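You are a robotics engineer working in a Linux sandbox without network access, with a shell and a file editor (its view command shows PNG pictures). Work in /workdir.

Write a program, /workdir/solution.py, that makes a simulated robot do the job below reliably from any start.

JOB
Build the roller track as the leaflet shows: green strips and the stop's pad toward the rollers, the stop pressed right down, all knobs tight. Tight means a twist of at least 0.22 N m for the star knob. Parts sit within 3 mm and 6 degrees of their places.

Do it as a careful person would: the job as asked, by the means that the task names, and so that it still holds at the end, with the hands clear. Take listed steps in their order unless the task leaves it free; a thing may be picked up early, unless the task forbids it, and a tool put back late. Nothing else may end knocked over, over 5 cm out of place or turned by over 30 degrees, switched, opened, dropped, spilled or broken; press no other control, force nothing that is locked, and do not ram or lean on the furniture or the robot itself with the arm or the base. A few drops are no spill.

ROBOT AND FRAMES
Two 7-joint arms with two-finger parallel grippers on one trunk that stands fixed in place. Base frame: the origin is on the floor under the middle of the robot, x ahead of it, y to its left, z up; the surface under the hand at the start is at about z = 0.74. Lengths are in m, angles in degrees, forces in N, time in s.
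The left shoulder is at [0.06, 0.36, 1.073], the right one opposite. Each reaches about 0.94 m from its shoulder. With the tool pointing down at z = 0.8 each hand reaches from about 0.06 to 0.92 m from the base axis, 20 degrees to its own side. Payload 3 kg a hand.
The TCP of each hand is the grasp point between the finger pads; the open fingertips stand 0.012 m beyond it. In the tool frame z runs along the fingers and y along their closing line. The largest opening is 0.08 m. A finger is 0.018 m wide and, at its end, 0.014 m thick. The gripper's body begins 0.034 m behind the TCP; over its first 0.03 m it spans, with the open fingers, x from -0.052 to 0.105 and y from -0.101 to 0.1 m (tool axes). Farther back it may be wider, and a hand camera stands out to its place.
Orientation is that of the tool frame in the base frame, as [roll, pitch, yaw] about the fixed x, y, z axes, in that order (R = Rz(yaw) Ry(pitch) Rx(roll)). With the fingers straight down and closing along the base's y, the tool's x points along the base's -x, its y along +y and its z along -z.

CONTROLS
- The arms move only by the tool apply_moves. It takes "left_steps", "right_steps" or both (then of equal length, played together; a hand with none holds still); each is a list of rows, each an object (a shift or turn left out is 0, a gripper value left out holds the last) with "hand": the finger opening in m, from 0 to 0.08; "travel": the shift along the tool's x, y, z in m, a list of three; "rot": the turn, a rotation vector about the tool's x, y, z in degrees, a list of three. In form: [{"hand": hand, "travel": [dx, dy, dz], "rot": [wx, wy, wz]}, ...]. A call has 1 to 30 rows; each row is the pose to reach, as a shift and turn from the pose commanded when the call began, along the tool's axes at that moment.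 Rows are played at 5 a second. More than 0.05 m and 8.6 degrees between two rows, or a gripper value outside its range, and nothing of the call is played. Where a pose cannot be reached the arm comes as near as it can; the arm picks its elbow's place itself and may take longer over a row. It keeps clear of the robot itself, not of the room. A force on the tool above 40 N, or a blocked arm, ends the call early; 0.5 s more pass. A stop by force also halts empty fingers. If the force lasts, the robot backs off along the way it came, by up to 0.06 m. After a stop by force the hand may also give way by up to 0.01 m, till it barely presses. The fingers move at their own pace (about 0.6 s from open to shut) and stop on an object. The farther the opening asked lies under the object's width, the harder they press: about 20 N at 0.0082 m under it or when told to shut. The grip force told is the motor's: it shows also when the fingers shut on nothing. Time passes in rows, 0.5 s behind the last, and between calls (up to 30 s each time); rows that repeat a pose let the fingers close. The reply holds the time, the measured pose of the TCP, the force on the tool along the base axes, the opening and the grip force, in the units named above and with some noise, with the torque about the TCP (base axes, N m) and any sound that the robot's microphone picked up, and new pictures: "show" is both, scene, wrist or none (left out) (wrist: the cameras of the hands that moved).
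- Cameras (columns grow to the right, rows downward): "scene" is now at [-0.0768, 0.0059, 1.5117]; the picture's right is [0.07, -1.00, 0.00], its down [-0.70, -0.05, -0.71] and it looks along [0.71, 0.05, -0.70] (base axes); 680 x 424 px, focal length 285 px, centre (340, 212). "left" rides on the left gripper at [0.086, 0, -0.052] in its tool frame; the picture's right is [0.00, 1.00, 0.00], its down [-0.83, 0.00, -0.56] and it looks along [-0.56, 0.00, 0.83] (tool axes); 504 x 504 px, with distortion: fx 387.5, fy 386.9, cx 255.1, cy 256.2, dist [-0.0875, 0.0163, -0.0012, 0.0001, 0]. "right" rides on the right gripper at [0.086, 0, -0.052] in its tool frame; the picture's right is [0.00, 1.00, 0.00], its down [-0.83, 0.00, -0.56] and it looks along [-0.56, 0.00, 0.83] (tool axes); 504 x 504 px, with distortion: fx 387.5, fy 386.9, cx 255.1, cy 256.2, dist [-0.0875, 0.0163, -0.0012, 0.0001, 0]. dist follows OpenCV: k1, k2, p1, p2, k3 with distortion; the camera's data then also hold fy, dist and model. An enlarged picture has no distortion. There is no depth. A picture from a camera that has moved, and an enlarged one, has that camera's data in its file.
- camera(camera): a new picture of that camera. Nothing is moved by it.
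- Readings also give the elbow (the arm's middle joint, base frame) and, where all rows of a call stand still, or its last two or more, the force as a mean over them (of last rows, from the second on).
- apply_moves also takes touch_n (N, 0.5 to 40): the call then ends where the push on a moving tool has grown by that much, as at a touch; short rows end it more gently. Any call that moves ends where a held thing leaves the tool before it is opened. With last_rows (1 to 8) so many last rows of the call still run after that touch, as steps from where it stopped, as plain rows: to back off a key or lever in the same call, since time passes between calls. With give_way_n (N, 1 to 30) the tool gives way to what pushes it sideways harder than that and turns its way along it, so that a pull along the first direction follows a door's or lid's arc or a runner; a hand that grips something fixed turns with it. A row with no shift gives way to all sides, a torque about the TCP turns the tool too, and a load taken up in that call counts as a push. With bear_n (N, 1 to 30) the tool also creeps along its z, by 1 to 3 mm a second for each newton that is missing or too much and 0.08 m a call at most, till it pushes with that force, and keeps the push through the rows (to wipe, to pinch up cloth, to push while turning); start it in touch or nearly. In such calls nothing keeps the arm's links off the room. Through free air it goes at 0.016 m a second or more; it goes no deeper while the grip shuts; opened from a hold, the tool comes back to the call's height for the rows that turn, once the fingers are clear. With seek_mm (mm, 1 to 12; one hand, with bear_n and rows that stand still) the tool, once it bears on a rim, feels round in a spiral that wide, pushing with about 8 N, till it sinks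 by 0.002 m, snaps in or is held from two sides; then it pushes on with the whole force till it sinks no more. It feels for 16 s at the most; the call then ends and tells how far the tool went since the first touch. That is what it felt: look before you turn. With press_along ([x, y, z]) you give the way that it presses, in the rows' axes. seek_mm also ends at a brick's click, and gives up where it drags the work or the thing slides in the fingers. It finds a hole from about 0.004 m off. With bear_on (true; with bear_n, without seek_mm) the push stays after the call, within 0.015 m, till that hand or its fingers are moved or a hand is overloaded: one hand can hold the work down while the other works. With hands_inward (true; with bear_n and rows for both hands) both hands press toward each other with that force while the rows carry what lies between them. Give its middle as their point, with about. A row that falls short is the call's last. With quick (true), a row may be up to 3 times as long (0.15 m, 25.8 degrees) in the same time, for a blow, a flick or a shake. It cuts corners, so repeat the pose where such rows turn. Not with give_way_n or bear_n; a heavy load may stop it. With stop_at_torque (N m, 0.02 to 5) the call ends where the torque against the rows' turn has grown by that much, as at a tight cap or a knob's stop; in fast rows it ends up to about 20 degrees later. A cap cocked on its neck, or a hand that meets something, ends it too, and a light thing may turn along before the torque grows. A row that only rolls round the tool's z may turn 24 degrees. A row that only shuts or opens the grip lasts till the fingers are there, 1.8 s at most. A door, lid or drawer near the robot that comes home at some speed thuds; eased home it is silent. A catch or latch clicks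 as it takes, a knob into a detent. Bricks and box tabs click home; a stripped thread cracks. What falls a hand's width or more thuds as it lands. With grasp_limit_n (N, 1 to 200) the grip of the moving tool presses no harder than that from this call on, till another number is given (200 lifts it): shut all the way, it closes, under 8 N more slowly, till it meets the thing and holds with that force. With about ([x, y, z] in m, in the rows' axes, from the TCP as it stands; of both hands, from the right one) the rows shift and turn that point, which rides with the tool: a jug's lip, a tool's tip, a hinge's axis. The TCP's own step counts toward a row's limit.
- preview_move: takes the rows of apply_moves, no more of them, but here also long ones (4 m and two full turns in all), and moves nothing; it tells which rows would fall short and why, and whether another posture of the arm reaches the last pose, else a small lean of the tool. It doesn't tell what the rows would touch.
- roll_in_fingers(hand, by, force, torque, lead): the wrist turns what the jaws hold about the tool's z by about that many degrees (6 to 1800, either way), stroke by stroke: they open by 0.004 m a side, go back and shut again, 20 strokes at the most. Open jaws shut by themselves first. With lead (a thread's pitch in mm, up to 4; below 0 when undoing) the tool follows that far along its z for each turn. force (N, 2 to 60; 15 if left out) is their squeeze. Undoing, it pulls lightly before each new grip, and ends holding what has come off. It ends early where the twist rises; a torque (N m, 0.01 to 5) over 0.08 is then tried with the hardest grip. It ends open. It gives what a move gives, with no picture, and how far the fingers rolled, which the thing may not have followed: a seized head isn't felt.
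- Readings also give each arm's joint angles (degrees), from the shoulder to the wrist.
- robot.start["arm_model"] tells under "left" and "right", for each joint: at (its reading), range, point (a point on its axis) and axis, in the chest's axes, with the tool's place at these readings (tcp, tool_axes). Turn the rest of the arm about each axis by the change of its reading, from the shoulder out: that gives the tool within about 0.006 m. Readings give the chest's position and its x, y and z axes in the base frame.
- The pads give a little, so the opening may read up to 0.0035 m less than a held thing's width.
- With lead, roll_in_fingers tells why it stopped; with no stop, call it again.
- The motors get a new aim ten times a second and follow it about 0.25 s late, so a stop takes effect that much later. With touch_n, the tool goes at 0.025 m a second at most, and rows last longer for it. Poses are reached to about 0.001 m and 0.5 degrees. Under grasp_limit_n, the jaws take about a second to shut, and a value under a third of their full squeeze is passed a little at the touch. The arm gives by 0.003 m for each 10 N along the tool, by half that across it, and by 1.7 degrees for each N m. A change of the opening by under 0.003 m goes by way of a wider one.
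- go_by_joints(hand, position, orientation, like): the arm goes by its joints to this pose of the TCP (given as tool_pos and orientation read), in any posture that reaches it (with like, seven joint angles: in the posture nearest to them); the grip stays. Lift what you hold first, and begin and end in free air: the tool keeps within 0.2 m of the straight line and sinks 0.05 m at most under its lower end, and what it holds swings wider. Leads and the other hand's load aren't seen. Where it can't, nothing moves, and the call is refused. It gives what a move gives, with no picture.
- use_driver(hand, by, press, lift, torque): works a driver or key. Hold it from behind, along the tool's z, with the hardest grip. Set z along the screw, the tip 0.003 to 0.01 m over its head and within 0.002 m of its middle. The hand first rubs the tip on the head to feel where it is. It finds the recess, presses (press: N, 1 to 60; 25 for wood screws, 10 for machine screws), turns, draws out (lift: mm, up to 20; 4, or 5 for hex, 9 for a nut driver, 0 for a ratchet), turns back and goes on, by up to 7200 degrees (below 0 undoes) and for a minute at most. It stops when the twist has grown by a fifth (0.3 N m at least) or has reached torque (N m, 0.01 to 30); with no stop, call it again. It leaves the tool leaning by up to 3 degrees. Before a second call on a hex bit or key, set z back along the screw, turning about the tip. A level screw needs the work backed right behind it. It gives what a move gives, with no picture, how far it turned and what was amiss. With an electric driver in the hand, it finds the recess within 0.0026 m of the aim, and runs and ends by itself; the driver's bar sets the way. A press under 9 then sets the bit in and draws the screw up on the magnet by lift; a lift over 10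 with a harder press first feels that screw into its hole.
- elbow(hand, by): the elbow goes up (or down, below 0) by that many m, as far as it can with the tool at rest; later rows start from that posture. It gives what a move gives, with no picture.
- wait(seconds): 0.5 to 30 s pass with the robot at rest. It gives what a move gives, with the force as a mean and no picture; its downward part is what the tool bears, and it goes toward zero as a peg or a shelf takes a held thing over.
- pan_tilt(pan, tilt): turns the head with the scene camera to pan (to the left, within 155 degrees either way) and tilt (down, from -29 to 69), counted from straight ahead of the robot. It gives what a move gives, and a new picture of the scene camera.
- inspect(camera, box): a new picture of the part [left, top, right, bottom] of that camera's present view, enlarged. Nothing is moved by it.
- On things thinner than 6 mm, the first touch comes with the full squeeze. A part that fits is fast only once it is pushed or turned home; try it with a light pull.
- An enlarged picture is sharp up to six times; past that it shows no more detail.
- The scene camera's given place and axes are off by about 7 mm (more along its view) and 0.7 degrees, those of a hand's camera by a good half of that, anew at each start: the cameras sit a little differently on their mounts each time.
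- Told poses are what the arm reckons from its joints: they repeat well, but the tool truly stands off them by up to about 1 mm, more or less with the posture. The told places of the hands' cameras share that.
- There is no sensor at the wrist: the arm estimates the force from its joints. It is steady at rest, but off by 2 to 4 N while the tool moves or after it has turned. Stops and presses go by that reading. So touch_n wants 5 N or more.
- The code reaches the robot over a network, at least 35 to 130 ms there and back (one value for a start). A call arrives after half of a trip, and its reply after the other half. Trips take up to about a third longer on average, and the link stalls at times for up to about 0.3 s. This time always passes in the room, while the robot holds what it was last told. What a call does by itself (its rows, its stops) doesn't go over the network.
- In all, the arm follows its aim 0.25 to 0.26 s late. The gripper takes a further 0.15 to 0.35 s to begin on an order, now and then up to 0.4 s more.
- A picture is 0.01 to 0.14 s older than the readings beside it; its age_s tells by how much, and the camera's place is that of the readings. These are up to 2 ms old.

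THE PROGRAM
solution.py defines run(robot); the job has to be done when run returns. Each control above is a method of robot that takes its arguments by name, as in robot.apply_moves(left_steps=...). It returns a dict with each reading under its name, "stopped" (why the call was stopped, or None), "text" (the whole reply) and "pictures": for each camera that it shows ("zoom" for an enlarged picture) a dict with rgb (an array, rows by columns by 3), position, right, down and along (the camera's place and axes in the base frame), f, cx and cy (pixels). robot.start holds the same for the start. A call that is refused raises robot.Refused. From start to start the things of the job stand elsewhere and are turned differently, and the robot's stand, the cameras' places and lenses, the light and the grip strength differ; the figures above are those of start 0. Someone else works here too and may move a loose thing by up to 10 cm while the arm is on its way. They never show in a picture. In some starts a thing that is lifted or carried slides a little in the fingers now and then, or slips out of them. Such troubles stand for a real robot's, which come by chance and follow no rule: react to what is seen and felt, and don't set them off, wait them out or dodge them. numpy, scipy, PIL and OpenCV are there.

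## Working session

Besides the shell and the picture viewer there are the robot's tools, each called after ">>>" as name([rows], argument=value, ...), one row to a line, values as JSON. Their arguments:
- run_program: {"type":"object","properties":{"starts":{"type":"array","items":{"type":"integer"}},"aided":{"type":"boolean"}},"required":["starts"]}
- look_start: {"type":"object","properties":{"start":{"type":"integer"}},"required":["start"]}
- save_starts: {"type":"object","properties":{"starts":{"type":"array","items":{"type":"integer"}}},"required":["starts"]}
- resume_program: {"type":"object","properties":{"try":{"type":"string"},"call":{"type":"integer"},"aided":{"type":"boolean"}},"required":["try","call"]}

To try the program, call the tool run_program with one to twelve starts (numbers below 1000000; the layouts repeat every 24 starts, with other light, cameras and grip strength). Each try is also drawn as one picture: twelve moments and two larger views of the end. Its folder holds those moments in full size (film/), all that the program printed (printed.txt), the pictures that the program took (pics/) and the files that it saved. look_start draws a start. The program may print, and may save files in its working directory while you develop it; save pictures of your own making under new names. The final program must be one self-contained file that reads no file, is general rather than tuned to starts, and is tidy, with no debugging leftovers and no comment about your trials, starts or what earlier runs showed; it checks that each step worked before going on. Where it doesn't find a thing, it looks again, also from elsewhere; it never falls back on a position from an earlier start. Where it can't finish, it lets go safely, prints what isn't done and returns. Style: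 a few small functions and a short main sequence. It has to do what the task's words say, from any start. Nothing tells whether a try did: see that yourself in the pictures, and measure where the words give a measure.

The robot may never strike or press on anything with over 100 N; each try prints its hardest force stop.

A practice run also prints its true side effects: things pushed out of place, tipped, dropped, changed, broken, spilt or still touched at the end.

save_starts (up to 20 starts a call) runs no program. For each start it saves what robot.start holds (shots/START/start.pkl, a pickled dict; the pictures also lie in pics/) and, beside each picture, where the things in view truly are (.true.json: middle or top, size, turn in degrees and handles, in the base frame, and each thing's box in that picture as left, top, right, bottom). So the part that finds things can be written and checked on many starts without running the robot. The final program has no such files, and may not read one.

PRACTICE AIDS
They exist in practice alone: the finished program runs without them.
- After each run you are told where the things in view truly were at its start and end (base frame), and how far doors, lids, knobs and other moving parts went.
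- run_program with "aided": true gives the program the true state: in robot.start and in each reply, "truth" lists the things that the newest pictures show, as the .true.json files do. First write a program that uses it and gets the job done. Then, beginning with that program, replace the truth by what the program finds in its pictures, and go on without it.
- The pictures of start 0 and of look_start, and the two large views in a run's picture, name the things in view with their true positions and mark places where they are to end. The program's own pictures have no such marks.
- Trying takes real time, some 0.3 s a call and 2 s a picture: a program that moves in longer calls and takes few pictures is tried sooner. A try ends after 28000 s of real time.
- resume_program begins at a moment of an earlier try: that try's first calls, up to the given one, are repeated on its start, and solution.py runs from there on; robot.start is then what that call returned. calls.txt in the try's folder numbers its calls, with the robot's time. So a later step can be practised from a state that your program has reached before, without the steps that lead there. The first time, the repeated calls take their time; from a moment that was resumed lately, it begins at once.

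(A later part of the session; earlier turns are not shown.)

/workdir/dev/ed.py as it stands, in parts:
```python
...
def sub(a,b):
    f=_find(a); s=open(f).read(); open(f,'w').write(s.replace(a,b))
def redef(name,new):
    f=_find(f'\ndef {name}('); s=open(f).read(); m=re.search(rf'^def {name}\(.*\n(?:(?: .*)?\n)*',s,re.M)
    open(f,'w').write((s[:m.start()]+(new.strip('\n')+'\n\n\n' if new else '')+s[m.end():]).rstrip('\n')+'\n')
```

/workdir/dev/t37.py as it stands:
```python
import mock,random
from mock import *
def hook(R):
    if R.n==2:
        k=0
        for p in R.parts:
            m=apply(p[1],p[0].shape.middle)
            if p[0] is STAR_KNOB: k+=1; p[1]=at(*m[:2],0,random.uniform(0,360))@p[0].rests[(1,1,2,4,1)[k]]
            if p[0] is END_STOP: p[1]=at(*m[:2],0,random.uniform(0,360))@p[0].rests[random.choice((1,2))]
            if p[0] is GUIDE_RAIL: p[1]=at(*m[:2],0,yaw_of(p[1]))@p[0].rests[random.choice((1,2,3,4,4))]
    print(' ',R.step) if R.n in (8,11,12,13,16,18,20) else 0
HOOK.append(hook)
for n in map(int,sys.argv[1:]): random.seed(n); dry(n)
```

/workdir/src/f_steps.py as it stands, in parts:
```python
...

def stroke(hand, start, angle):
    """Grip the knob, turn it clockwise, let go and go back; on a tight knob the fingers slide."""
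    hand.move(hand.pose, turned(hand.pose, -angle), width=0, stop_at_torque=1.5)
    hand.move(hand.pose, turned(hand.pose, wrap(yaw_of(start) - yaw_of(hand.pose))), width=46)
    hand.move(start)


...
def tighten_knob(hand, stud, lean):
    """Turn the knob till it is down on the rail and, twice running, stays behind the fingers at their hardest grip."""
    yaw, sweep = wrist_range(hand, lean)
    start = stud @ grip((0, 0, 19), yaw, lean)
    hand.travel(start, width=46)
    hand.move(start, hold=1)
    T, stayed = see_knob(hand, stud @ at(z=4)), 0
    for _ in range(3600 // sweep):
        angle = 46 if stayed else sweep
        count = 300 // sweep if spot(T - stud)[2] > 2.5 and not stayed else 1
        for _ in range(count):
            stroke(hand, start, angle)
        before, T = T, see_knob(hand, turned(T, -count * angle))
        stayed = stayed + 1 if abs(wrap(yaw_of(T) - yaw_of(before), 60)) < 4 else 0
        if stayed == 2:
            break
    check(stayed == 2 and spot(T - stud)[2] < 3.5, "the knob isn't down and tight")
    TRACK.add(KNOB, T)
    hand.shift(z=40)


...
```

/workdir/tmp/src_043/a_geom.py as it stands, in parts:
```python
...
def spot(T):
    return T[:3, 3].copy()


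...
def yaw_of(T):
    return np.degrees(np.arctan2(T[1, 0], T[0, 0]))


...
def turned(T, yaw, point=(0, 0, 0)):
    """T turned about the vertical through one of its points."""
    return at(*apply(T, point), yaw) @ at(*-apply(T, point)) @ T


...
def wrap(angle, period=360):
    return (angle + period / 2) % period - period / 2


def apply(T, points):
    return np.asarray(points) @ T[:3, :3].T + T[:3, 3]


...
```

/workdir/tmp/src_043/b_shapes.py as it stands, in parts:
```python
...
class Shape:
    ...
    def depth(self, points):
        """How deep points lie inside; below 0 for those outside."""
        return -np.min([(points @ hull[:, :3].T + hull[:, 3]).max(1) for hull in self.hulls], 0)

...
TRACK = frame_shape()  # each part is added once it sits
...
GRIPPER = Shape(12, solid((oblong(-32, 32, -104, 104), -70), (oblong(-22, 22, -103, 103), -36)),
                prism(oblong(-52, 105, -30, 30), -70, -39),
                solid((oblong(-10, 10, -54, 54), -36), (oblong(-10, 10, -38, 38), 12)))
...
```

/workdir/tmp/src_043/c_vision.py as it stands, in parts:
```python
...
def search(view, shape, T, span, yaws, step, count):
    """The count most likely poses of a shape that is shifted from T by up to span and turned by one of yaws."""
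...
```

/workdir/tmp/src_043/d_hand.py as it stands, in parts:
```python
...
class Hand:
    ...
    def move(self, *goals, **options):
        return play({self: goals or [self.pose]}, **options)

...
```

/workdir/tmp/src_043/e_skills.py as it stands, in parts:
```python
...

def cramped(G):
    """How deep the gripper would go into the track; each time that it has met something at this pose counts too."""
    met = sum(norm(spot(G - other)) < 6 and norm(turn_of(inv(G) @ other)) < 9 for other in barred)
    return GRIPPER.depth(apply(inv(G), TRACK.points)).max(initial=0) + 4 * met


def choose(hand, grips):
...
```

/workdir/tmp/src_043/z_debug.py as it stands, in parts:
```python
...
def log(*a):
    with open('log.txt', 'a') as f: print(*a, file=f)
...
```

View /workdir/tmp/m.jpg

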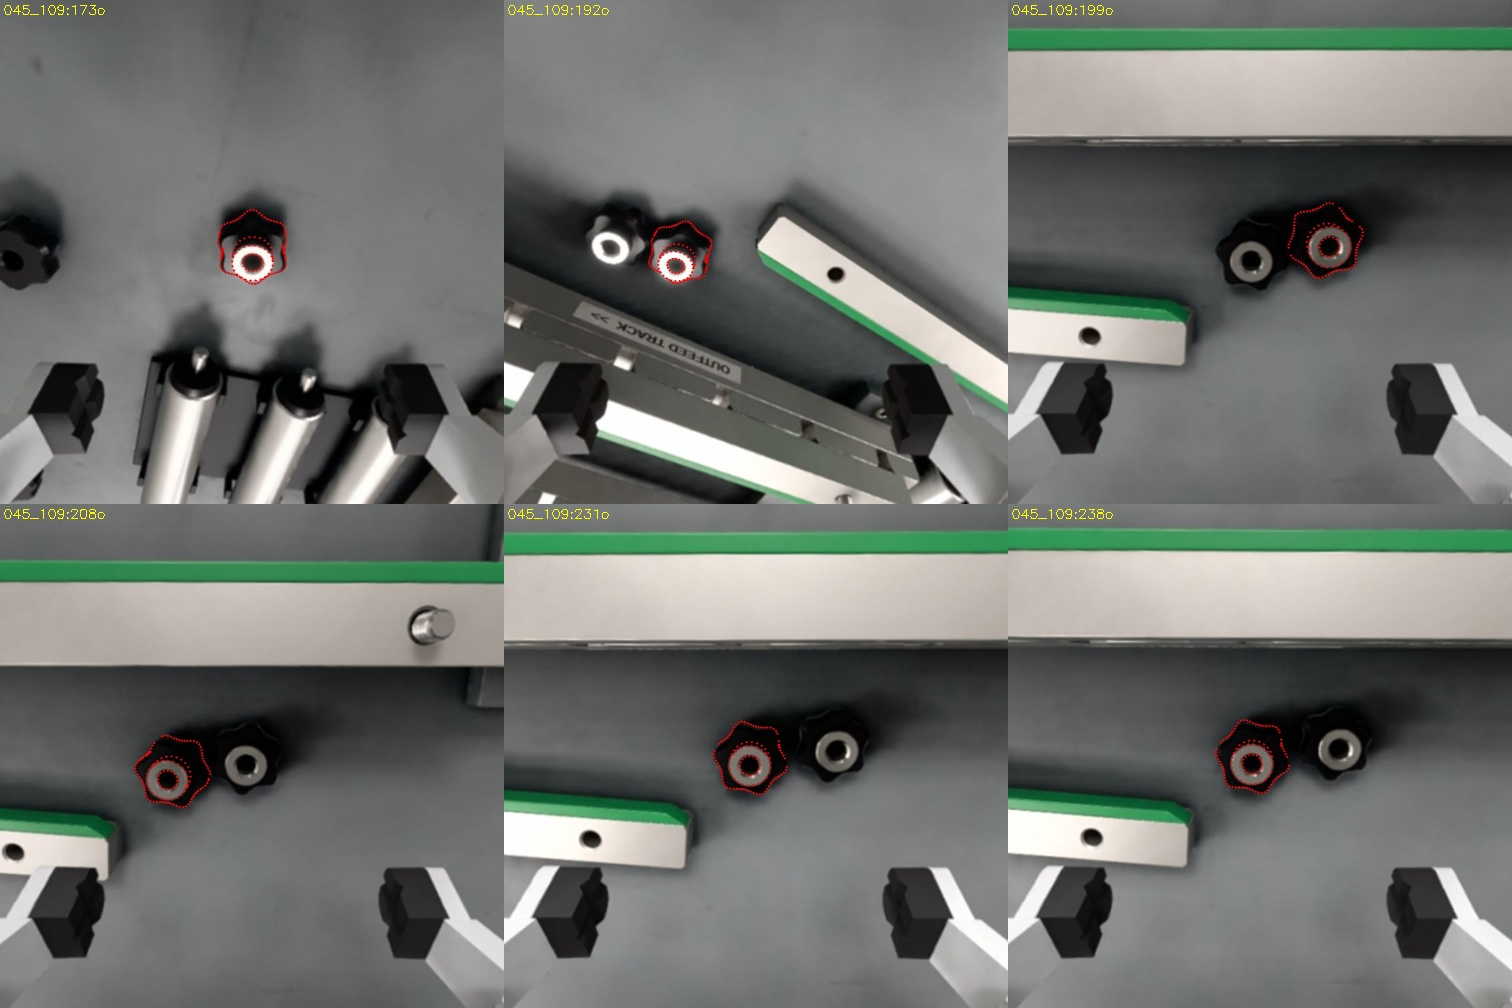

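```bash
cd /workdir && python3 - <<'P'
import sys,re,glob; sys.path.insert(0,'dev')
from ed import *
redef('cramped','''
def cramped(G):
    """How deep the gripper would go into the track; each time that its fingers have met something there counts too."""
    met = sum(norm(spot(G - other)) < 6 and abs(G[:3, 1] @ other[:3, 1]) > 0.8 for other in barred)
    return GRIPPER.depth(apply(inv(G), TRACK.points)).max(initial=0) + 4 * met
''')
redef('stroke','''
def stroke(hand, start, angle, pace):
    """Grip the knob, turn it clockwise, let go and go back; round a tight knob the fingers slide."""
    hand.move(hand.pose, turned(hand.pose, -angle), turn=pace, width=0, stop_at_torque=1.5)
    hand.move(hand.pose, turned(hand.pose, wrap(yaw_of(start) - yaw_of(hand.pose))), width=46)
    hand.move(start)
''')
sub('angle = 46 if stayed else sweep','angle, pace = (46, 2) if stayed else (sweep, 8)')
sub('stroke(hand, start, angle)\n','stroke(hand, start, angle, pace)\n')
P
sed -n '/^def tighten_knob/,/^# ---/p' src/f_steps.py; cd dev; export OMP_NUM_THREADS=1; (python3 t37.py 3 | tail -7) & python3 mock.py 0 5; wait; cd ..; for r in 108:pass_stop 115:fit_far_rail 117:fit_far_rail 118:fit_near_rail 110:fit_near_rail; do grep -n "TROUBLE\|STEP.*${r#*:}" runs/043_start${r%:*}/log.txt | cut -c1-90 | head -4; done; grep "TROUBLE\|STEP" runs/045_start109/log.txt | head -5
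```

```text
def tighten_knob(hand, stud, lean):
    """Turn the knob till it is down on the rail and, twice running, stays behind the fingers at their hardest grip."""
    yaw, sweep = wrist_range(hand, lean)
    start = stud @ grip((0, 0, 19), yaw, lean)
    hand.travel(start, width=46)
    hand.move(start, hold=1)
    T, stayed = see_knob(hand, stud @ at(z=4)), 0
    for _ in range(3600 // sweep):
        angle, pace = (46, 2) if stayed else (sweep, 8)
        count = 300 // sweep if spot(T - stud)[2] > 2.5 and not stayed else 1
        for _ in range(count):
            stroke(hand, start, angle, pace)
        before, T = T, see_knob(hand, turned(T, -count * angle))
        stayed = stayed + 1 if abs(wrap(yaw_of(T) - yaw_of(before), 60)) < 4 else 0
        if stayed == 2:
            break
    check(stayed == 2 and spot(T - stud)[2] < 3.5, "the knob isn't down and tight")
    TRACK.add(KNOB, T)
    hand.shift(z=40)


# ---------------------------------------------------------------- the job
3 402 3155  
    8 pass_stop: left reach [-90 3 191]-156 
    8 pass_stop: left load-steel roller [-79 -38 90]90 
    8 pass_stop: left load-red roller [-79 -38 90]90 
    11 fit_far_rail: left body-frame [-36 56 77]87 
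    12 fit_near_rail: right body-frame [-36 0 90]119 
    20 start_knob: right body-rail [-175 -0 26]160
0 250 1876 
5 250 1858 
78:TROUBLE 72 stopped in row 8 (right hand): the held thing left the tool; the commanded p
155:STEP 8 pass_stop left call 145 18:08:27
164:TROUBLE 154 the stop isn't seen where it should be
308:TROUBLE 291 stopped in row 23 (right hand): the held thing left the tool; the commande
189:STEP 11 fit_far_rail left call 177 18:12:16
231:TROUBLE 215 the rail isn't seen where it should be
291:TROUBLE 264 the rail has moved
54:TROUBLE 49 stopped in row 8 (left hand): the held thing left the tool; the commanded po
64:TROUBLE 58 stopped in row 8 (left hand): the held thing left the tool; the commanded po
159:TROUBLE 148 stopped in row 7 (right hand): the held thing left the tool; the commanded
221:STEP 11 fit_far_rail left call 206 18:13:33
252:STEP 12 fit_near_rail right call 234 18:13:44
257:STEP 12 fit_near_rail right call 239 18:15:12
STEP 0 find_frame right call 2 19:42:23
STEP 1 find_frame left call 11 19:42:40
STEP 2 fit_near_rail right call 21 19:43:00
STEP 3 seating right call 138 19:46:07
TROUBLE 150 stopped in row 13 (right hand): the held thing left the tool; the commanded pose is now the measured one
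```

```bash
cd /workdir && dev/lb 043_start115 186 222 x | cut -c1-150; echo; dev/lb 043_start118 234 275 | cut -c1-150
```

```text
 seen 0187_l rail [-178.4 246.6 -0.2]-115:0.93
 way up 0189_l up+1:1.00 up-1:0.62 kept
  grasp 0192_l RAIL n2 d [-0.5 0.2 -0.2] [-0.1 0 0] at [-179 246.9 -0.5] [0 -0.1 -115] q 0.96
  m 0196_l RAIL n2 d [-1 0.2 -0.1] [0.3 -0.1 0] at [-29.4 54.6 84.8] [0 -0.2 83.8] q 0.96 F[1.4 0.5 0]0.63
  m 0198_l RAIL n2 d [-0.1 0 0.1] [0.1 0 0] at [-28 55.5 64.3] [0.1 -0.3 84.3] q 0.94 F[1.6 0.4 0.2]0.53
  m 0200_l RAIL n2 d [-0.1 0 -0.3] [0.1 0 0.1] at [-27.6 55.3 54.7] [0.1 -0.5 84.4] q 0.95 F[1.5 0.4 0]0.51
  m 0207_l RAIL n2 d [-0.2 -2.3 0.9] [0 0 0] at [-27.8 53 55.6] [0.1 -0.5 84.3] q 0.81 F[0.6 0.3 -0.3]0.63 F[0.2 -0.1 -0.2]0.68
TROUBLE 215 the rail isn't seen where it should be
  m 0214_l RAIL n80 d [10.2 -2.7 -8.3] [1.8 -3.4 0.2] at [89.2 -2.7 79.7] [-1.2 -4.1 90.1] q 0.19 F[-0.3 0.6 -0.7]0.84 F[0 -0.5 -0.2]0.73

STEP 12 fit_near_rail right call 234 18:13:44
 #235 l 409.9 [47.6 127.5 199.3] -0.3 31.4 F [-1.6 0.6 -1.3] w 80 0
 #236 l 412.5 [-200 400.2 260.1] 90.2 0.1 F [-1.2 0.6 -0.9] w 80 0
 #237 r 413.5 [47.7 -129.1 199.5] -0.2 31.9 F [0.2 0.4 -2.9] w 79.8 0
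 #238 r 416.1 [-200.4 -400.3 260] -90.1 0.2 F [1.1 -1.4 -1.7] w 79.8 0.2
 #239 r 417.8 [-89.6 -350 332] -89.8 24.9 F [-0.2 -2 -0.7] w 79.8 0
 seen 0240_r rail [-235.1 -283.4 -0.6]-94:0.85
 #241 r 423.2 [-231.6 -277.9 252.2] -94.1 25.3 F [-0.8 -1.4 1] w 79.8 0.1
 seen 0242_r rail [-235.7 -283.4 -0.4]-94:0.98
 #243 r 427.9 [-218.4 -284.3 107.1] -4 0.4 F [-1.2 0 -1.5] w 79.8 0
 way up 0244_r up+1:1.00 up-1:0.68 kept
 #245 r 432.2 [-232.6 -283.8 61.5] -94.2 0.1 F [-0.2 -1.7 -1.6] w 43.7 0.1
 #246 r 434.6 [-232.9 -284.8 16.6] -94.2 0.1 F [0 -1.2 0.6] w 43.7 0
  grasp 0247_r RAIL n2 d [-0.4 0 -0.6] [0 0 0] at [-236.1 -283.4 -1] [0 0 -94.1] q 0.95
 #248 r 436.1 [-233 -284.7 16.6] -94.2 0.1 F [0.5 -0.4 1.7] w 27.4 27.7
 #249 l 438.6 [-79.3 237.3 260.9] 89.9 0.2 F [-0.2 0.1 -0.7] w 80 0
 #250 l 439.7 [-79.4 187.4 215.1] 90 0.3 F [1.6 1 0.2] w 80 0.1
 #251 r 444.9 [-76.2 -0.2 119.7] -90.1 0.1 F [-0.1 0.8 -0.9] w 27.4 27.8
  m 0252_r RAIL n2 d [-0.8 -1 -1.3] [-0.1 0.4 -0.5] at [-79.7 -0.2 100.7] [-0.4 0.1 -90.6] q 0.87 F[0.5 -0.2 0.7]0.59 F[-0.3 -0.1 0.7]0.67
 #254 r 447.4 [-75.3 0.1 101.8] -89.6 0.2 F [0.4 -2.3 -3.9] w 27.4 27.6
  m 0255_r RAIL n2 d [0.3 0.2 0.1] [0.1 0.2 0.1] at [-78.6 0.3 82.9] [-0.5 0.3 -89.9] q 0.88 F[0 -0.2 0.6]0.95 F[-0.3 -0.1 0.7]0.55
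 #257 r 450.5 [-75.5 -0.4 96.2] -89.6 0.2 F [1.4 1.8 -1.2] w 27.4 28 TOUCH
 #258 r 452 [-75.7 -0.6 95.9] -89.6 0.2 F [-4.2 0.2 -0.9] w 27.4 28.3 TOUCH
  m 0259_r RAIL n2 d [0.1 0.2 0.3] [-0.1 0.2 0] at [-78.8 -0.2 77.3] [-0.7 0.4 -90] q 0.88 F[0 -0.4 0.8]0.93 F[-0.3 -0.2 0.6]0.52
 #261 r 454.3 [-75.3 -0.4 102] -89.6 0.2 F [-2.8 0.8 -0.9] w 27.4 28
  m 0262_r RAIL n2 d [-0.3 -0.2 -0.7] [0 0.1 0] at [-78.7 -0.2 82.7] [-0.8 0.5 -90] q 0.88 F[0 -0.3 1]0.97 F[-0.4 0 0.6]0.56
 #264 r 457.5 [-75.7 -0.5 96.2] -89.6 0.2 F [0.8 -0.2 -0.9] w 27.4 27.8 TOUCH
 #265 r 458.9 [-75.7 -0.5 96.1] -89.7 0.2 F [0.4 0.9 -3.5] w 27.4 28.3 TOUCH
  m 0266_r RAIL n2 d [0.2 0 0.4] [0 0 0.1] at [-78.9 -0.3 77.2] [-0.9 0.5 -90] q 0.87 F[0 -0.1 0.7]0.93 F[-0.3 -0.1 0.7]0.53
 #268 r 461.1 [-75.4 0 102.1] -89.6 0.2 F [1.4 -0.5 -3.6] w 27.4 28.1
  m 0269_r RAIL n2 d [-0.1 -0.1 0] [-0.1 0.1 -0.1] at [-78.7 0.1 83.2] [-0.9 0.5 -90] q 0.88 F[0 -0.2 0.9]0.97 F[-0.3 -0.1 0.7]0.57
 #271 r 464.3 [-75.5 -0.2 96.3] -89.6 0.1 F [-0.7 2 -2.1] w 27.4 28.6 TOUCH
 #272 r 465.7 [-75.6 -0.4 96] -89.6 0.2 F [0.3 -0.5 -3.7] w 27.4 27.7 TOUCH
  m 0273_r RAIL n2 d [-0.1 0.5 0.2] [0.3 0 0] at [-78.9 0.2 77.3] [-0.8 0.7 -89.9] q 0.86 F[0 -0.2 0.8]0.97 F[-0.3 -0.1 0.7]0.53
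 #275 r 467.9 [-75.5 -0.6 101.6] -89.6 0.2 F [0.7 -1.8 -3.2] w 27.4 27.7
```

```bash
cd /workdir; dev/lb 043_start115 209 245 | cut -c1-150 | grep -v "^ #2[2-4]"; echo; grep TROUBLE runs/043_start117/log.txt | cut -c1-60; dev/lb 043_start117 234 275 | cut -c1-150 | grep -v "^ #2[5-7]"
```

```text
 #209 l 393.2 [-26.1 182.1 117.8] -5.9 31.7 F [-10 -5.2 17.2] w 79.7 0.1
 #209 r 393.2 [-51.1 -74 115.8] -6.1 32.3 F [1.5 -0.5 -1.3] w 80 0
 #210 l 395.2 [-25.9 182.3 88.2] -5.9 31.8 F [-0.4 -0.9 0.4] w 79.7 0
 #210 r 395.2 [-51.9 -74.3 86.2] -6.1 32.3 F [-1.6 2 0] w 80 0
 #211 l 398.2 [-25.4 174.9 87.3] -5.6 31.8 F [-0.3 13.3 -0.2] w 80 1.6
 #211 r 398.2 [-48 -66.3 85.2] -6.3 31.7 F [-4.7 -15 0.8] w 80 0.1
 #212 l 404.8 [32.4 130 120.1] -2.7 31.8 F [-0.2 -0.6 -1.1] w 79.7 0.1
 #212 r 404.8 [26.7 -90.7 118.4] -2.5 32 F [-1.8 1.1 1.7] w 80 0.1
 #213 l 408 [66.9 109.8 119.9] -0.3 31.9 F [-1.3 -1.2 0.4] w 79.7 0.1
 #213 r 408 [70 -109.7 118.2] -0.7 32.5 F [-2.4 2.8 -0.7] w 80 0.2
TROUBLE 215 the rail isn't seen where it should be
  m 0214_l RAIL n80 d [10.2 -2.7 -8.3] [1.8 -3.4 0.2] at [89.2 -2.7 79.7] [-1.2 -4.1 90.1] q 0.19 F[-0.3 0.6 -0.7]0.84 F[0 -0.5 -0.2]0.73
 #216 l 419.2 [-19.9 171.1 122.4] -5.1 32 F [1.3 -1.1 -1.3] w 79.7 0.1
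 #216 r 419.2 [-40.3 -69.8 120.7] -5.5 31.5 F [-1.1 2.4 0] w 80 0
 #217 l 422 [-25.2 176.6 94.7] -5.8 32 F [-0.3 0.3 6.6] w 79.7 0.1
 #217 r 422 [-48.3 -67 89.5] -6.1 31.6 F [-0.4 2.5 3.3] w 80 0.3
 #218 l 426.6 [-45.1 193.5 140] -5.6 31.9 F [-0.7 -1.2 -1] w 79.7 0.1
 #218 r 426.6 [-67.8 -84.8 138] -6 31.4 F [-1.1 2.2 -1.6] w 80 0.1
 #219 l 427.6 [-45.1 193.4 140.1] -5.6 32 F [-0.7 -1.2 -0.9] w 79.7 0
 seen 0226_l rail [-23.1 68.8 55.1]88:0.95 [-32.6 103 17.1]-92:0.49 up[0 -1 0]
 way up 0228_l up+1:0.75 up-1:0.50 kept
  m 0233_l RAIL n2 d [-0.5 -0.7 0.8] [0.1 0 0.1] at [-23.5 68.1 55.9] [0 0 88.1] q 0.80 F[0.6 0.3 -0.3]0.59 F[0 -0.5 -0.2]0.65
  m 0240_l RAIL n2 d [1.2 0.4 -1.5] [0.5 0.4 0.3] at [80.2 0.4 86.5] [0.7 0 90.3] q 0.75 F[0.1 0.2 -0.8]0.77 F[0.2 -0.5 -0.2]0.59
  m 0243_l RAIL n2 d [-1.1 0 1.6] [-0.4 0 -0.4] at [78.8 0.2 81.7] [0.4 0.3 90] q 0.74 F[0 0.2 -0.4]0.88 F[0 -0.5 -0.1]0.77

TROUBLE 49 stopped in row 8 (left hand): the held thing left
TROUBLE 58 stopped in row 8 (left hand): the held thing left
TROUBLE 148 stopped in row 7 (right hand): the held thing le
TROUBLE 244 the rail isn't seen where it should be
 #234 r 450.4 [-52.4 -104 214] -6.2 32.3 F [-0.6 1 -0.5] w 80 0.1
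 #235 l 451.5 [-23.7 185.8 157.8] -6.2 31.4 F [-2.3 1.9 -10.1] w 79.8 0.1
 #235 r 451.5 [-50.1 -75.1 153.1] -6.2 32.3 F [0 -0.1 -1.1] w 80 0.1
  m 0236_l RAIL n2 d [-1.9 -0.5 1.8] [0 0 0] at [-27.8 54.1 56.5] [0.6 -0.7 84.2] q 0.70 F[0.7 -0.1 -0.5]0.62 F[-0.1 0.3 0.6]0.61
 #238 l 453.3 [-25.1 183.1 118.9] -6.2 31.4 F [-0.7 2.1 -11.5] w 79.8 0.1
 #238 r 453.3 [-51.2 -73.9 115.9] -6.2 32.3 F [0.4 -0.1 -0.7] w 80 0
 #239 l 455.1 [-24.7 182.5 89.2] -6.2 31.4 F [0 -1 1.6] w 79.8 0
 #239 r 455.1 [-51.3 -73.5 85.3] -6.2 32.3 F [-0.6 0.3 0.1] w 80 0
 #240 l 458 [-25.3 174.1 89.4] -6 31.4 F [-0.5 13.5 -1.4] w 80 0.6
 #240 r 458 [-48.8 -64 85.7] -6.7 31.7 F [-2.9 -14.6 -1] w 80.1 0.1
 #241 l 464.6 [32.4 129.9 122.1] -3.2 31.3 F [-0.5 -1.3 -0.6] w 79.8 0
 #241 r 464.6 [25.8 -90.5 118.4] -3.1 32.6 F [-1.5 0.6 -0.9] w 80 0
 #242 l 467.7 [65.9 110.3 120.8] -0.7 31.5 F [-0.8 -0.7 -2.4] w 79.8 0.1
 #242 r 467.7 [69.5 -109.9 117.6] -0.9 32.3 F [-0.3 1.9 -1.7] w 80 0.1
TROUBLE 244 the rail isn't seen where it should be
  m 0243_l RAIL n80 d [9.6 4.4 9.4] [-0.8 10.5 -0.1] at [88.6 4.4 97.4] [7.6 8.9 89.6] q 0.19 F[0.1 0.6 -0.5]0.59 F[0.2 -0.1 0.9]0.68
 #245 l 479 [-19 169.6 124.9] -5.7 31.6 F [0.5 -2 0.7] w 79.8 0
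 #245 r 479 [-41 -68.5 121.3] -6.1 31.8 F [-0.7 -0.7 -0.2] w 80 0.1
 #246 l 481.8 [-24 174.4 95] -6.3 31.6 F [0.5 -0.5 4.9] w 79.8 0.4
 #246 r 481.8 [-49 -64.7 88.9] -6.1 31.8 F [0.1 -1.1 -0.2] w 80 0
 #247 l 485.5 [-44.5 192 142.4] -6.2 31.6 F [-1.9 -0.1 -1] w 79.8 0.1
 #247 r 485.5 [-68.7 -82.5 138.1] -6.1 31.8 F [-0.1 -0.3 -1.8] w 80 0.1
 #248 l 486.5 [-44.5 192 142.4] -6.2 31.6 F [-2.2 0.1 -1.1] w 79.8 0
 #249 l 488 [-41.5 204.9 201.2] -6.2 31.6 F [-0.1 -1.8 -1.8] w 79.8 0
 seen 0255_l rail [-29.2 69.6 55.2]86:0.93
 way up 0257_l up+1:0.93 up-1:0.53 kept
  m 0262_l RAIL n2 d [-0.8 -1.7 0.8] [0.1 0 0] at [-30.1 67.9 56] [0 0 86.3] q 0.75 F[0.7 0 -0.1]0.53 F[0 0.3 0.6]0.65
  m 0269_l RAIL n2 d [1.8 0.6 -1.6] [0.9 0.7 0.1] at [80.8 0.6 86.4] [1.3 -0.1 90.1] q 0.69 F[0 0.3 -0.7]0.52 F[0.3 0.3 0.7]0.52
  m 0272_l RAIL n2 d [-0.2 -0.2 0.9] [-0.2 0.3 -0.1] at [79 0.1 82.4] [1.2 0.3 90] q 0.68 F[0.3 0.3 -0.3]0.62 F[0.4 0.5 1]0.68
  m 0275_l RAIL n2 d [0 -0.3 0.8] [-0.6 -0.1 0] at [79.1 0.2 81.5] [0.6 0.6 90] q 0.68 F[0.1 0.4 -0.5]0.60 F[0.3 0.5 0.8]0.67
```

```bash
cd /workdir && python3 - <<'P'
import re,glob,numpy as np
rows=[]
for f in sorted(glob.glob('runs/0[2-4]*/log.txt')):
    on=False; mv={'l':[],'r':[]}; T=None; pinch=None
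    for l in open(f):
        if l.startswith('STEP'): on='fit_far_rail' in l
        if not on: continue
        m=re.search(r'#(\d+) (\w) \S+ \[(.*?)\] yaw (\S+) lean (\S+) F \[(.*?)\]',l)
        if m:
            p=np.array(m[3].split(),float); F=np.array(m[6].split(),float); mv[m[2]].append((p,F,float(m[5])))
            if m[2]=='r' and T is not None and p[2]<95 and p[0]<0 and F[1]<-9 and pinch is None: pinch=(mv['l'][-1],mv['r'][-1],len(mv['l']))
        m=re.search(r'fit measure .* at \[(.*?)\] \[(.*?)\] q (\S+)',l)
        if m:
            P=np.array(m[1].split(),float); R=np.array(m[2].split(),float)
            if pinch is not None and P[0]>50:
                a=np.radians(T[1][2]); n=np.array([np.sin(a),-np.cos(a),0])
                lost=abs(mv['l'][-1][1][1])<6
                tilt=np.radians((R[0]-R[1])/1.57)*156
                rows.append((pinch[0][0][2],f"{f[5:-8]:13s} railz {T[0][2]:.1f} zl {pinch[0][0][2]:.1f} zr {pinch[1][0][2]:.1f} xl {(pinch[0][0]-T[0])@n:+.1f} xr {(pinch[1][0]-T[0])@n:+.1f} F {pinch[0][1][1]:.0f} {pinch[1][1][1]:.0f} -> "+('LOST' if lost else f"x {P[0]-79:+.1f} sagL {P[2]+tilt-(mv['l'][-1][0][2]-pinch[0][0][2])-55:+.1f} sagR {P[2]-tilt-(mv['r'][-1][0][2]-pinch[1][0][2])-55:+.1f} lift {mv['l'][-1][0][2]-pinch[0][0][2]:.1f} {mv['r'][-1][0][2]-pinch[1][0][2]:.1f}")))
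                pinch=None; T=None
            else: T=(P,R)
print(len(rows)); print('\n'.join(r for _,r in sorted(rows)))
P
```

```text
70
029_start81   railz 55.0 zl 84.6 zr 85.4 xl -8.9 xr -9.0 F 14 -14 -> x +1.2 sagL -0.4 sagR -0.2 lift 33.8 31.6
024_start39   railz 54.2 zl 84.8 zr 84.5 xl -10.1 xr -8.3 F 14 -16 -> x +0.5 sagL -0.4 sagR -1.3 lift 34.4 32.9
025_start61   railz 53.9 zl 84.9 zr 83.9 xl -9.7 xr -8.8 F 18 -14 -> x +0.5 sagL +0.3 sagR -1.2 lift 33.5 33.2
029_start79   railz 53.9 zl 84.9 zr 83.7 xl -9.2 xr -7.6 F 16 -16 -> x +0.9 sagL -0.2 sagR -1.0 lift 34.6 32.6
024_start43   railz 54.2 zl 85.0 zr 83.3 xl -9.8 xr -8.5 F 16 -14 -> x +1.0 sagL -0.6 sagR -1.1 lift 34.5 33.0
024_start45   railz 53.9 zl 85.2 zr 84.2 xl -9.4 xr -8.9 F 14 -13 -> x +0.6 sagL -0.4 sagR -0.4 lift 34.5 32.7
029_start80   railz 54.1 zl 85.4 zr 84.0 xl -9.9 xr -8.3 F 16 -18 -> x +1.1 sagL +0.5 sagR -1.1 lift 34.3 32.5
029_start81   railz 54.5 zl 85.5 zr 84.6 xl -10.3 xr -8.6 F 14 -15 -> LOST
029_start78   railz 54.7 zl 85.6 zr 85.0 xl -9.5 xr -9.4 F 15 -15 -> x +0.8 sagL +0.0 sagR -1.1 lift 33.5 30.8
030_start90   railz 54.9 zl 85.6 zr 84.8 xl -10.3 xr -8.5 F 15 -15 -> x +0.9 sagL -0.1 sagR -0.2 lift 34.3 32.0
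030_start93   railz 54.5 zl 85.6 zr 84.7 xl -9.9 xr -8.5 F 13 -15 -> x +1.2 sagL -1.3 sagR -0.5 lift 33.8 32.4
036_start101  railz 55.5 zl 85.6 zr 84.6 xl -9.1 xr -8.6 F 16 -16 -> x +1.1 sagL +0.9 sagR -1.3 lift 32.5 31.9
025_start54   railz 54.3 zl 85.7 zr 83.5 xl -9.8 xr -9.3 F 14 -16 -> x +0.8 sagL -0.3 sagR -1.9 lift 33.9 33.5
029_start75   railz 54.3 zl 85.7 zr 84.1 xl -9.6 xr -8.6 F 17 -17 -> x +0.8 sagL +1.0 sagR -1.0 lift 32.9 32.1
025_start68   railz 54.2 zl 85.8 zr 84.4 xl -10.0 xr -8.8 F 16 -16 -> x +0.9 sagL -0.4 sagR -0.5 lift 33.5 32.6
027_start55   railz 54.1 zl 85.8 zr 83.2 xl -9.3 xr -8.9 F 14 -13 -> x +1.2 sagL -0.0 sagR -1.1 lift 33.3 32.6
025_start62   railz 55.0 zl 85.9 zr 85.4 xl -9.6 xr -7.4 F 15 -14 -> x +1.4 sagL +0.7 sagR -1.8 lift 31.9 32.6
025_start71   railz 54.2 zl 85.9 zr 83.8 xl -9.8 xr -8.9 F 18 -16 -> x +0.9 sagL -0.3 sagR -1.4 lift 33.0 32.1
029_start73   railz 54.6 zl 86.0 zr 84.5 xl -10.7 xr -9.0 F 15 -16 -> x +0.9 sagL +0.4 sagR -1.4 lift 32.8 31.8
030_start89   railz 55.3 zl 86.0 zr 85.6 xl -10.0 xr -8.7 F 14 -14 -> x +0.5 sagL -0.2 sagR -0.8 lift 32.7 31.3
036_start106  railz 54.8 zl 86.0 zr 85.0 xl -10.0 xr -8.3 F 15 -16 -> x +1.2 sagL -0.5 sagR -0.4 lift 33.8 32.3
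024_start25   railz 54.2 zl 86.1 zr 83.9 xl -10.0 xr -8.4 F 18 -16 -> x +0.8 sagL +0.3 sagR -1.2 lift 33.5 33.0
025_start67   railz 54.6 zl 86.1 zr 83.7 xl -10.0 xr -9.1 F 16 -17 -> x +0.3 sagL +0.4 sagR -1.5 lift 33.1 32.6
030_start91   railz 54.6 zl 86.1 zr 84.7 xl -10.4 xr -8.7 F 18 -19 -> x +0.7 sagL -1.1 sagR -1.3 lift 32.4 31.2
036_start103  railz 54.8 zl 86.1 zr 83.9 xl -9.8 xr -8.3 F 14 -16 -> x +0.7 sagL -0.1 sagR -0.5 lift 33.3 32.3
036_start96   railz 54.7 zl 86.1 zr 84.7 xl -10.1 xr -8.2 F 15 -15 -> x +1.0 sagL +0.0 sagR -1.2 lift 32.6 31.8
043_start114  railz 55.1 zl 86.1 zr 85.5 xl -10.0 xr -8.0 F 14 -16 -> x +0.7 sagL +0.2 sagR -0.9 lift 32.2 31.3
029_start77   railz 54.9 zl 86.2 zr 84.6 xl -10.5 xr -8.4 F 14 -15 -> x +0.8 sagL +0.3 sagR -1.5 lift 33.6 32.0
030_start87   railz 54.2 zl 86.2 zr 84.1 xl -10.1 xr -9.2 F 16 -17 -> x +1.3 sagL -0.3 sagR -1.1 lift 34.2 32.6
030_start94   railz 55.1 zl 86.2 zr 84.9 xl -9.8 xr -8.4 F 14 -16 -> x +1.0 sagL -1.8 sagR -0.7 lift 32.9 32.2
030_start95   railz 54.6 zl 86.2 zr 84.8 xl -10.2 xr -9.0 F 16 -19 -> x +0.7 sagL -1.4 sagR -0.9 lift 32.9 31.4
043_start117  railz 56.0 zl 86.2 zr 86.1 xl -9.1 xr -8.0 F 14 -13 -> x +1.8 sagL +1.7 sagR -1.0 lift 32.1 30.0
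043_start118  railz 55.0 zl 86.2 zr 84.8 xl -9.4 xr -8.8 F 13 -15 -> x +0.4 sagL +0.0 sagR +0.2 lift 33.9 31.7
024_start40   railz 54.5 zl 86.3 zr 84.7 xl -9.5 xr -8.7 F 14 -15 -> x +1.0 sagL -0.5 sagR -0.6 lift 33.3 31.6
030_start86   railz 54.7 zl 86.3 zr 83.9 xl -9.8 xr -8.4 F 13 -12 -> x +1.2 sagL +0.8 sagR -1.5 lift 32.9 32.0
030_start88   railz 54.5 zl 86.3 zr 84.0 xl -9.6 xr -8.2 F 17 -15 -> x +1.2 sagL +0.2 sagR -1.3 lift 33.4 31.7
043_start115  railz 55.9 zl 86.3 zr 86.3 xl -9.1 xr -8.9 F 17 -16 -> x +1.2 sagL +0.3 sagR -0.8 lift 32.4 31.1
023_start3    railz 0.1 zl 86.4 zr 84.1 xl -177.7 xr +60.7 F 12 -14 -> x +0.6 sagL +0.5 sagR -0.9 lift 33.0 31.6
043_start112  railz 55.5 zl 86.4 zr 84.9 xl -9.9 xr -7.9 F 16 -15 -> x +0.7 sagL -0.2 sagR +0.0 lift 32.3 31.7
024_start34   railz 54.9 zl 86.5 zr 85.1 xl -9.7 xr -8.2 F 18 -18 -> x +1.0 sagL -0.0 sagR -0.8 lift 33.7 31.3
029_start76   railz 54.4 zl 86.5 zr 85.1 xl -9.0 xr -9.3 F 15 -15 -> x +0.8 sagL -0.4 sagR -1.5 lift 33.2 31.5
030_start85   railz 54.8 zl 86.5 zr 84.4 xl -9.8 xr -8.1 F 18 -17 -> x +1.4 sagL +0.8 sagR -1.3 lift 33.5 31.8
036_start107  railz 55.2 zl 86.5 zr 85.7 xl -10.1 xr -8.5 F 14 -14 -> x +0.7 sagL +1.4 sagR -2.0 lift 33.0 30.8
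029_start72   railz 54.8 zl 86.6 zr 84.0 xl -9.7 xr -8.4 F 16 -17 -> x +1.5 sagL +0.8 sagR -1.3 lift 32.3 31.2
030_start92   railz 54.3 zl 86.6 zr 83.8 xl -10.2 xr -8.7 F 14 -16 -> x +1.6 sagL -0.1 sagR -1.1 lift 33.7 31.9
037_start102  railz 56.1 zl 86.6 zr 85.6 xl -10.1 xr -7.9 F 18 -17 -> x +0.4 sagL +0.5 sagR -0.8 lift 32.5 31.0
030_start84   railz 55.2 zl 86.7 zr 84.4 xl -10.2 xr -8.5 F 16 -14 -> x +0.8 sagL -0.1 sagR -0.0 lift 32.0 31.3
036_start100  railz 55.1 zl 86.8 zr 84.6 xl -9.6 xr -8.2 F 15 -12 -> x +0.8 sagL +0.7 sagR -0.7 lift 33.1 31.7
036_start105  railz 55.0 zl 86.8 zr 84.7 xl -10.4 xr -8.9 F 14 -15 -> x -0.1 sagL +0.6 sagR -1.0 lift 33.1 31.5
036_start99   railz 55.1 zl 86.8 zr 84.8 xl -10.5 xr -8.3 F 13 -16 -> x +0.7 sagL -0.7 sagR -0.6 lift 32.0 31.5
043_start110  railz 56.6 zl 86.9 zr 86.3 xl -10.7 xr -8.3 F 14 -14 -> x +1.1 sagL -0.3 sagR +1.1 lift 31.5 30.5
036_start97   railz 55.1 zl 87.0 zr 84.6 xl -9.8 xr -8.4 F 16 -14 -> x +0.4 sagL +0.0 sagR -1.2 lift 32.5 31.3
043_start119  railz 55.1 zl 87.0 zr 85.2 xl -10.1 xr -8.2 F 18 -17 -> x +0.4 sagL +0.6 sagR -1.2 lift 31.9 31.3
025_start70   railz 55.3 zl 87.1 zr 85.1 xl -10.2 xr -8.1 F 16 -14 -> x +0.7 sagL +0.1 sagR -0.4 lift 32.0 30.5
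043_start113  railz 55.9 zl 87.1 zr 85.7 xl -10.0 xr -9.3 F 13 -13 -> x +0.8 sagL +0.5 sagR +0.0 lift 32.2 30.9
036_start101  railz 55.1 zl 87.2 zr 83.6 xl -10.3 xr -8.7 F 16 -18 -> LOST
043_start108  railz 55.8 zl 87.2 zr 85.5 xl -9.6 xr -8.6 F 17 -15 -> x +1.6 sagL +1.9 sagR -0.9 lift 32.1 31.7
043_start109  railz 55.7 zl 87.2 zr 85.6 xl -10.2 xr -8.2 F 16 -16 -> x +1.0 sagL +0.2 sagR +0.7 lift 31.5 31.0
043_start111  railz 55.1 zl 87.2 zr 84.4 xl -9.9 xr -8.6 F 18 -15 -> x +0.9 sagL +0.7 sagR -0.4 lift 32.2 31.9
043_start115  railz 55.6 zl 87.3 zr 85.2 xl -9.7 xr -8.3 F 13 -15 -> LOST
036_start102  railz 56.1 zl 87.4 zr 86.4 xl -10.2 xr -8.5 F 14 -17 -> x +0.7 sagL +0.6 sagR -0.9 lift 32.4 31.1
036_start98   railz 55.7 zl 87.4 zr 84.8 xl -9.3 xr -8.0 F 17 -15 -> x +1.4 sagL +0.6 sagR -0.2 lift 31.7 29.7
025_start50   railz 55.2 zl 87.5 zr 84.2 xl -10.1 xr -8.4 F 14 -15 -> x +0.9 sagL +0.7 sagR -0.9 lift 32.9 31.7
025_start56   railz 54.9 zl 87.7 zr 84.4 xl -9.9 xr -8.3 F 14 -13 -> x +1.0 sagL -0.2 sagR -0.7 lift 31.5 32.4
043_start116  railz 55.9 zl 87.9 zr 84.6 xl -10.7 xr -8.7 F 15 -16 -> x +0.7 sagL +0.9 sagR -0.2 lift 31.7 31.4
040_start102  railz 55.8 zl 88.0 zr 85.0 xl -9.5 xr -7.8 F 16 -17 -> x +1.5 sagL -7.5 sagR -0.8 lift 31.6 31.1
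036_start107  railz 55.2 zl 88.1 zr 83.5 xl -9.6 xr -9.4 F 15 -15 -> LOST
029_start82   railz 55.5 zl 88.5 zr 84.7 xl -9.6 xr -8.8 F 17 -18 -> x +0.8 sagL +0.3 sagR -0.9 lift 31.8 30.2
036_start104  railz 56.1 zl 88.6 zr 85.2 xl -10.4 xr -9.2 F 14 -17 -> x +0.7 sagL +1.3 sagR -0.8 lift 30.5 30.6
043_start117  railz 56.5 zl 89.4 zr 85.7 xl -9.6 xr -9.0 F 14 -15 -> LOST
```

```bash
cd /workdir; ls; ls src dev runs | head -120; wc -l src/*.py; cat dev/build.sh
```

```text
dev
old
pics
runs
shots
solution.py
src
start0
tmp
dev:
L.py
base.py
base2.py
build.sh
cal0.py
core0.py
data.py
ed.py
fit0.py
framedims.py
frames24.py
h0.py
h1.py
kn
kn2.py
lb
lbQ
leaf.py
lg
lost.sh
m1.py
m10.py
m11.py
m2.py
m3.py
m4.py
m5.py
m6.py
m7.py
m8.py
m9.py
mock.py
partdims.py
pm
resume.sh
t1.py
t2.py
t20.py
t21.py
t22.py
t23.py
t24.py
t25.py
t26.py
t27.py
t28.py
t29.py
t30.py
t31.py
t32.py
t33.py
t34.py
t35.py
t36.py
t37.py
t38.py
t39.py
t40.py
t41.py
t42.py
t43.py
t44.py
t45.py
t46.py
t47.py
t48.py
t49.py
t50.py
t51.py
t52.py
t53.py
t54.py
t55.py
util.py

runs:
003_start0
004_start0
005_start0
006_start11
006_start4
006_start6
006_start8
007_start0
008_start0
009_start0
010_start0
011_start0
012_start0
013_start0
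014_start0
015_start0
016_start0
017_start0
018_start0
019_start0
020_start0
021_start1
021_start12
021_start13
021_start16
021_start19
021_start2
021_start21
021_start22
021_start3
021_start5
021_start7
021_start9
022_start3
023_start10
023_start3
023_start5
024_start25
024_start26
024_start29
024_start31
024_start34
024_start35
   81 src/a_geom.py
  151 src/b_shapes.py
  188 src/c_vision.py
  113 src/d_hand.py
  281 src/e_skills.py
  257 src/f_steps.py
  110 src/z_debug.py
 1181 total
#!/bin/bash
# usage: build.sh [extra files...]  -> solution.py with debug hooks
cd /workdir; cat src/[a-y]_*.py "$@" src/z_debug.py > solution.py; python3 -c "import ast;ast.parse(open('solution.py').read())"; wc -l solution.py
```

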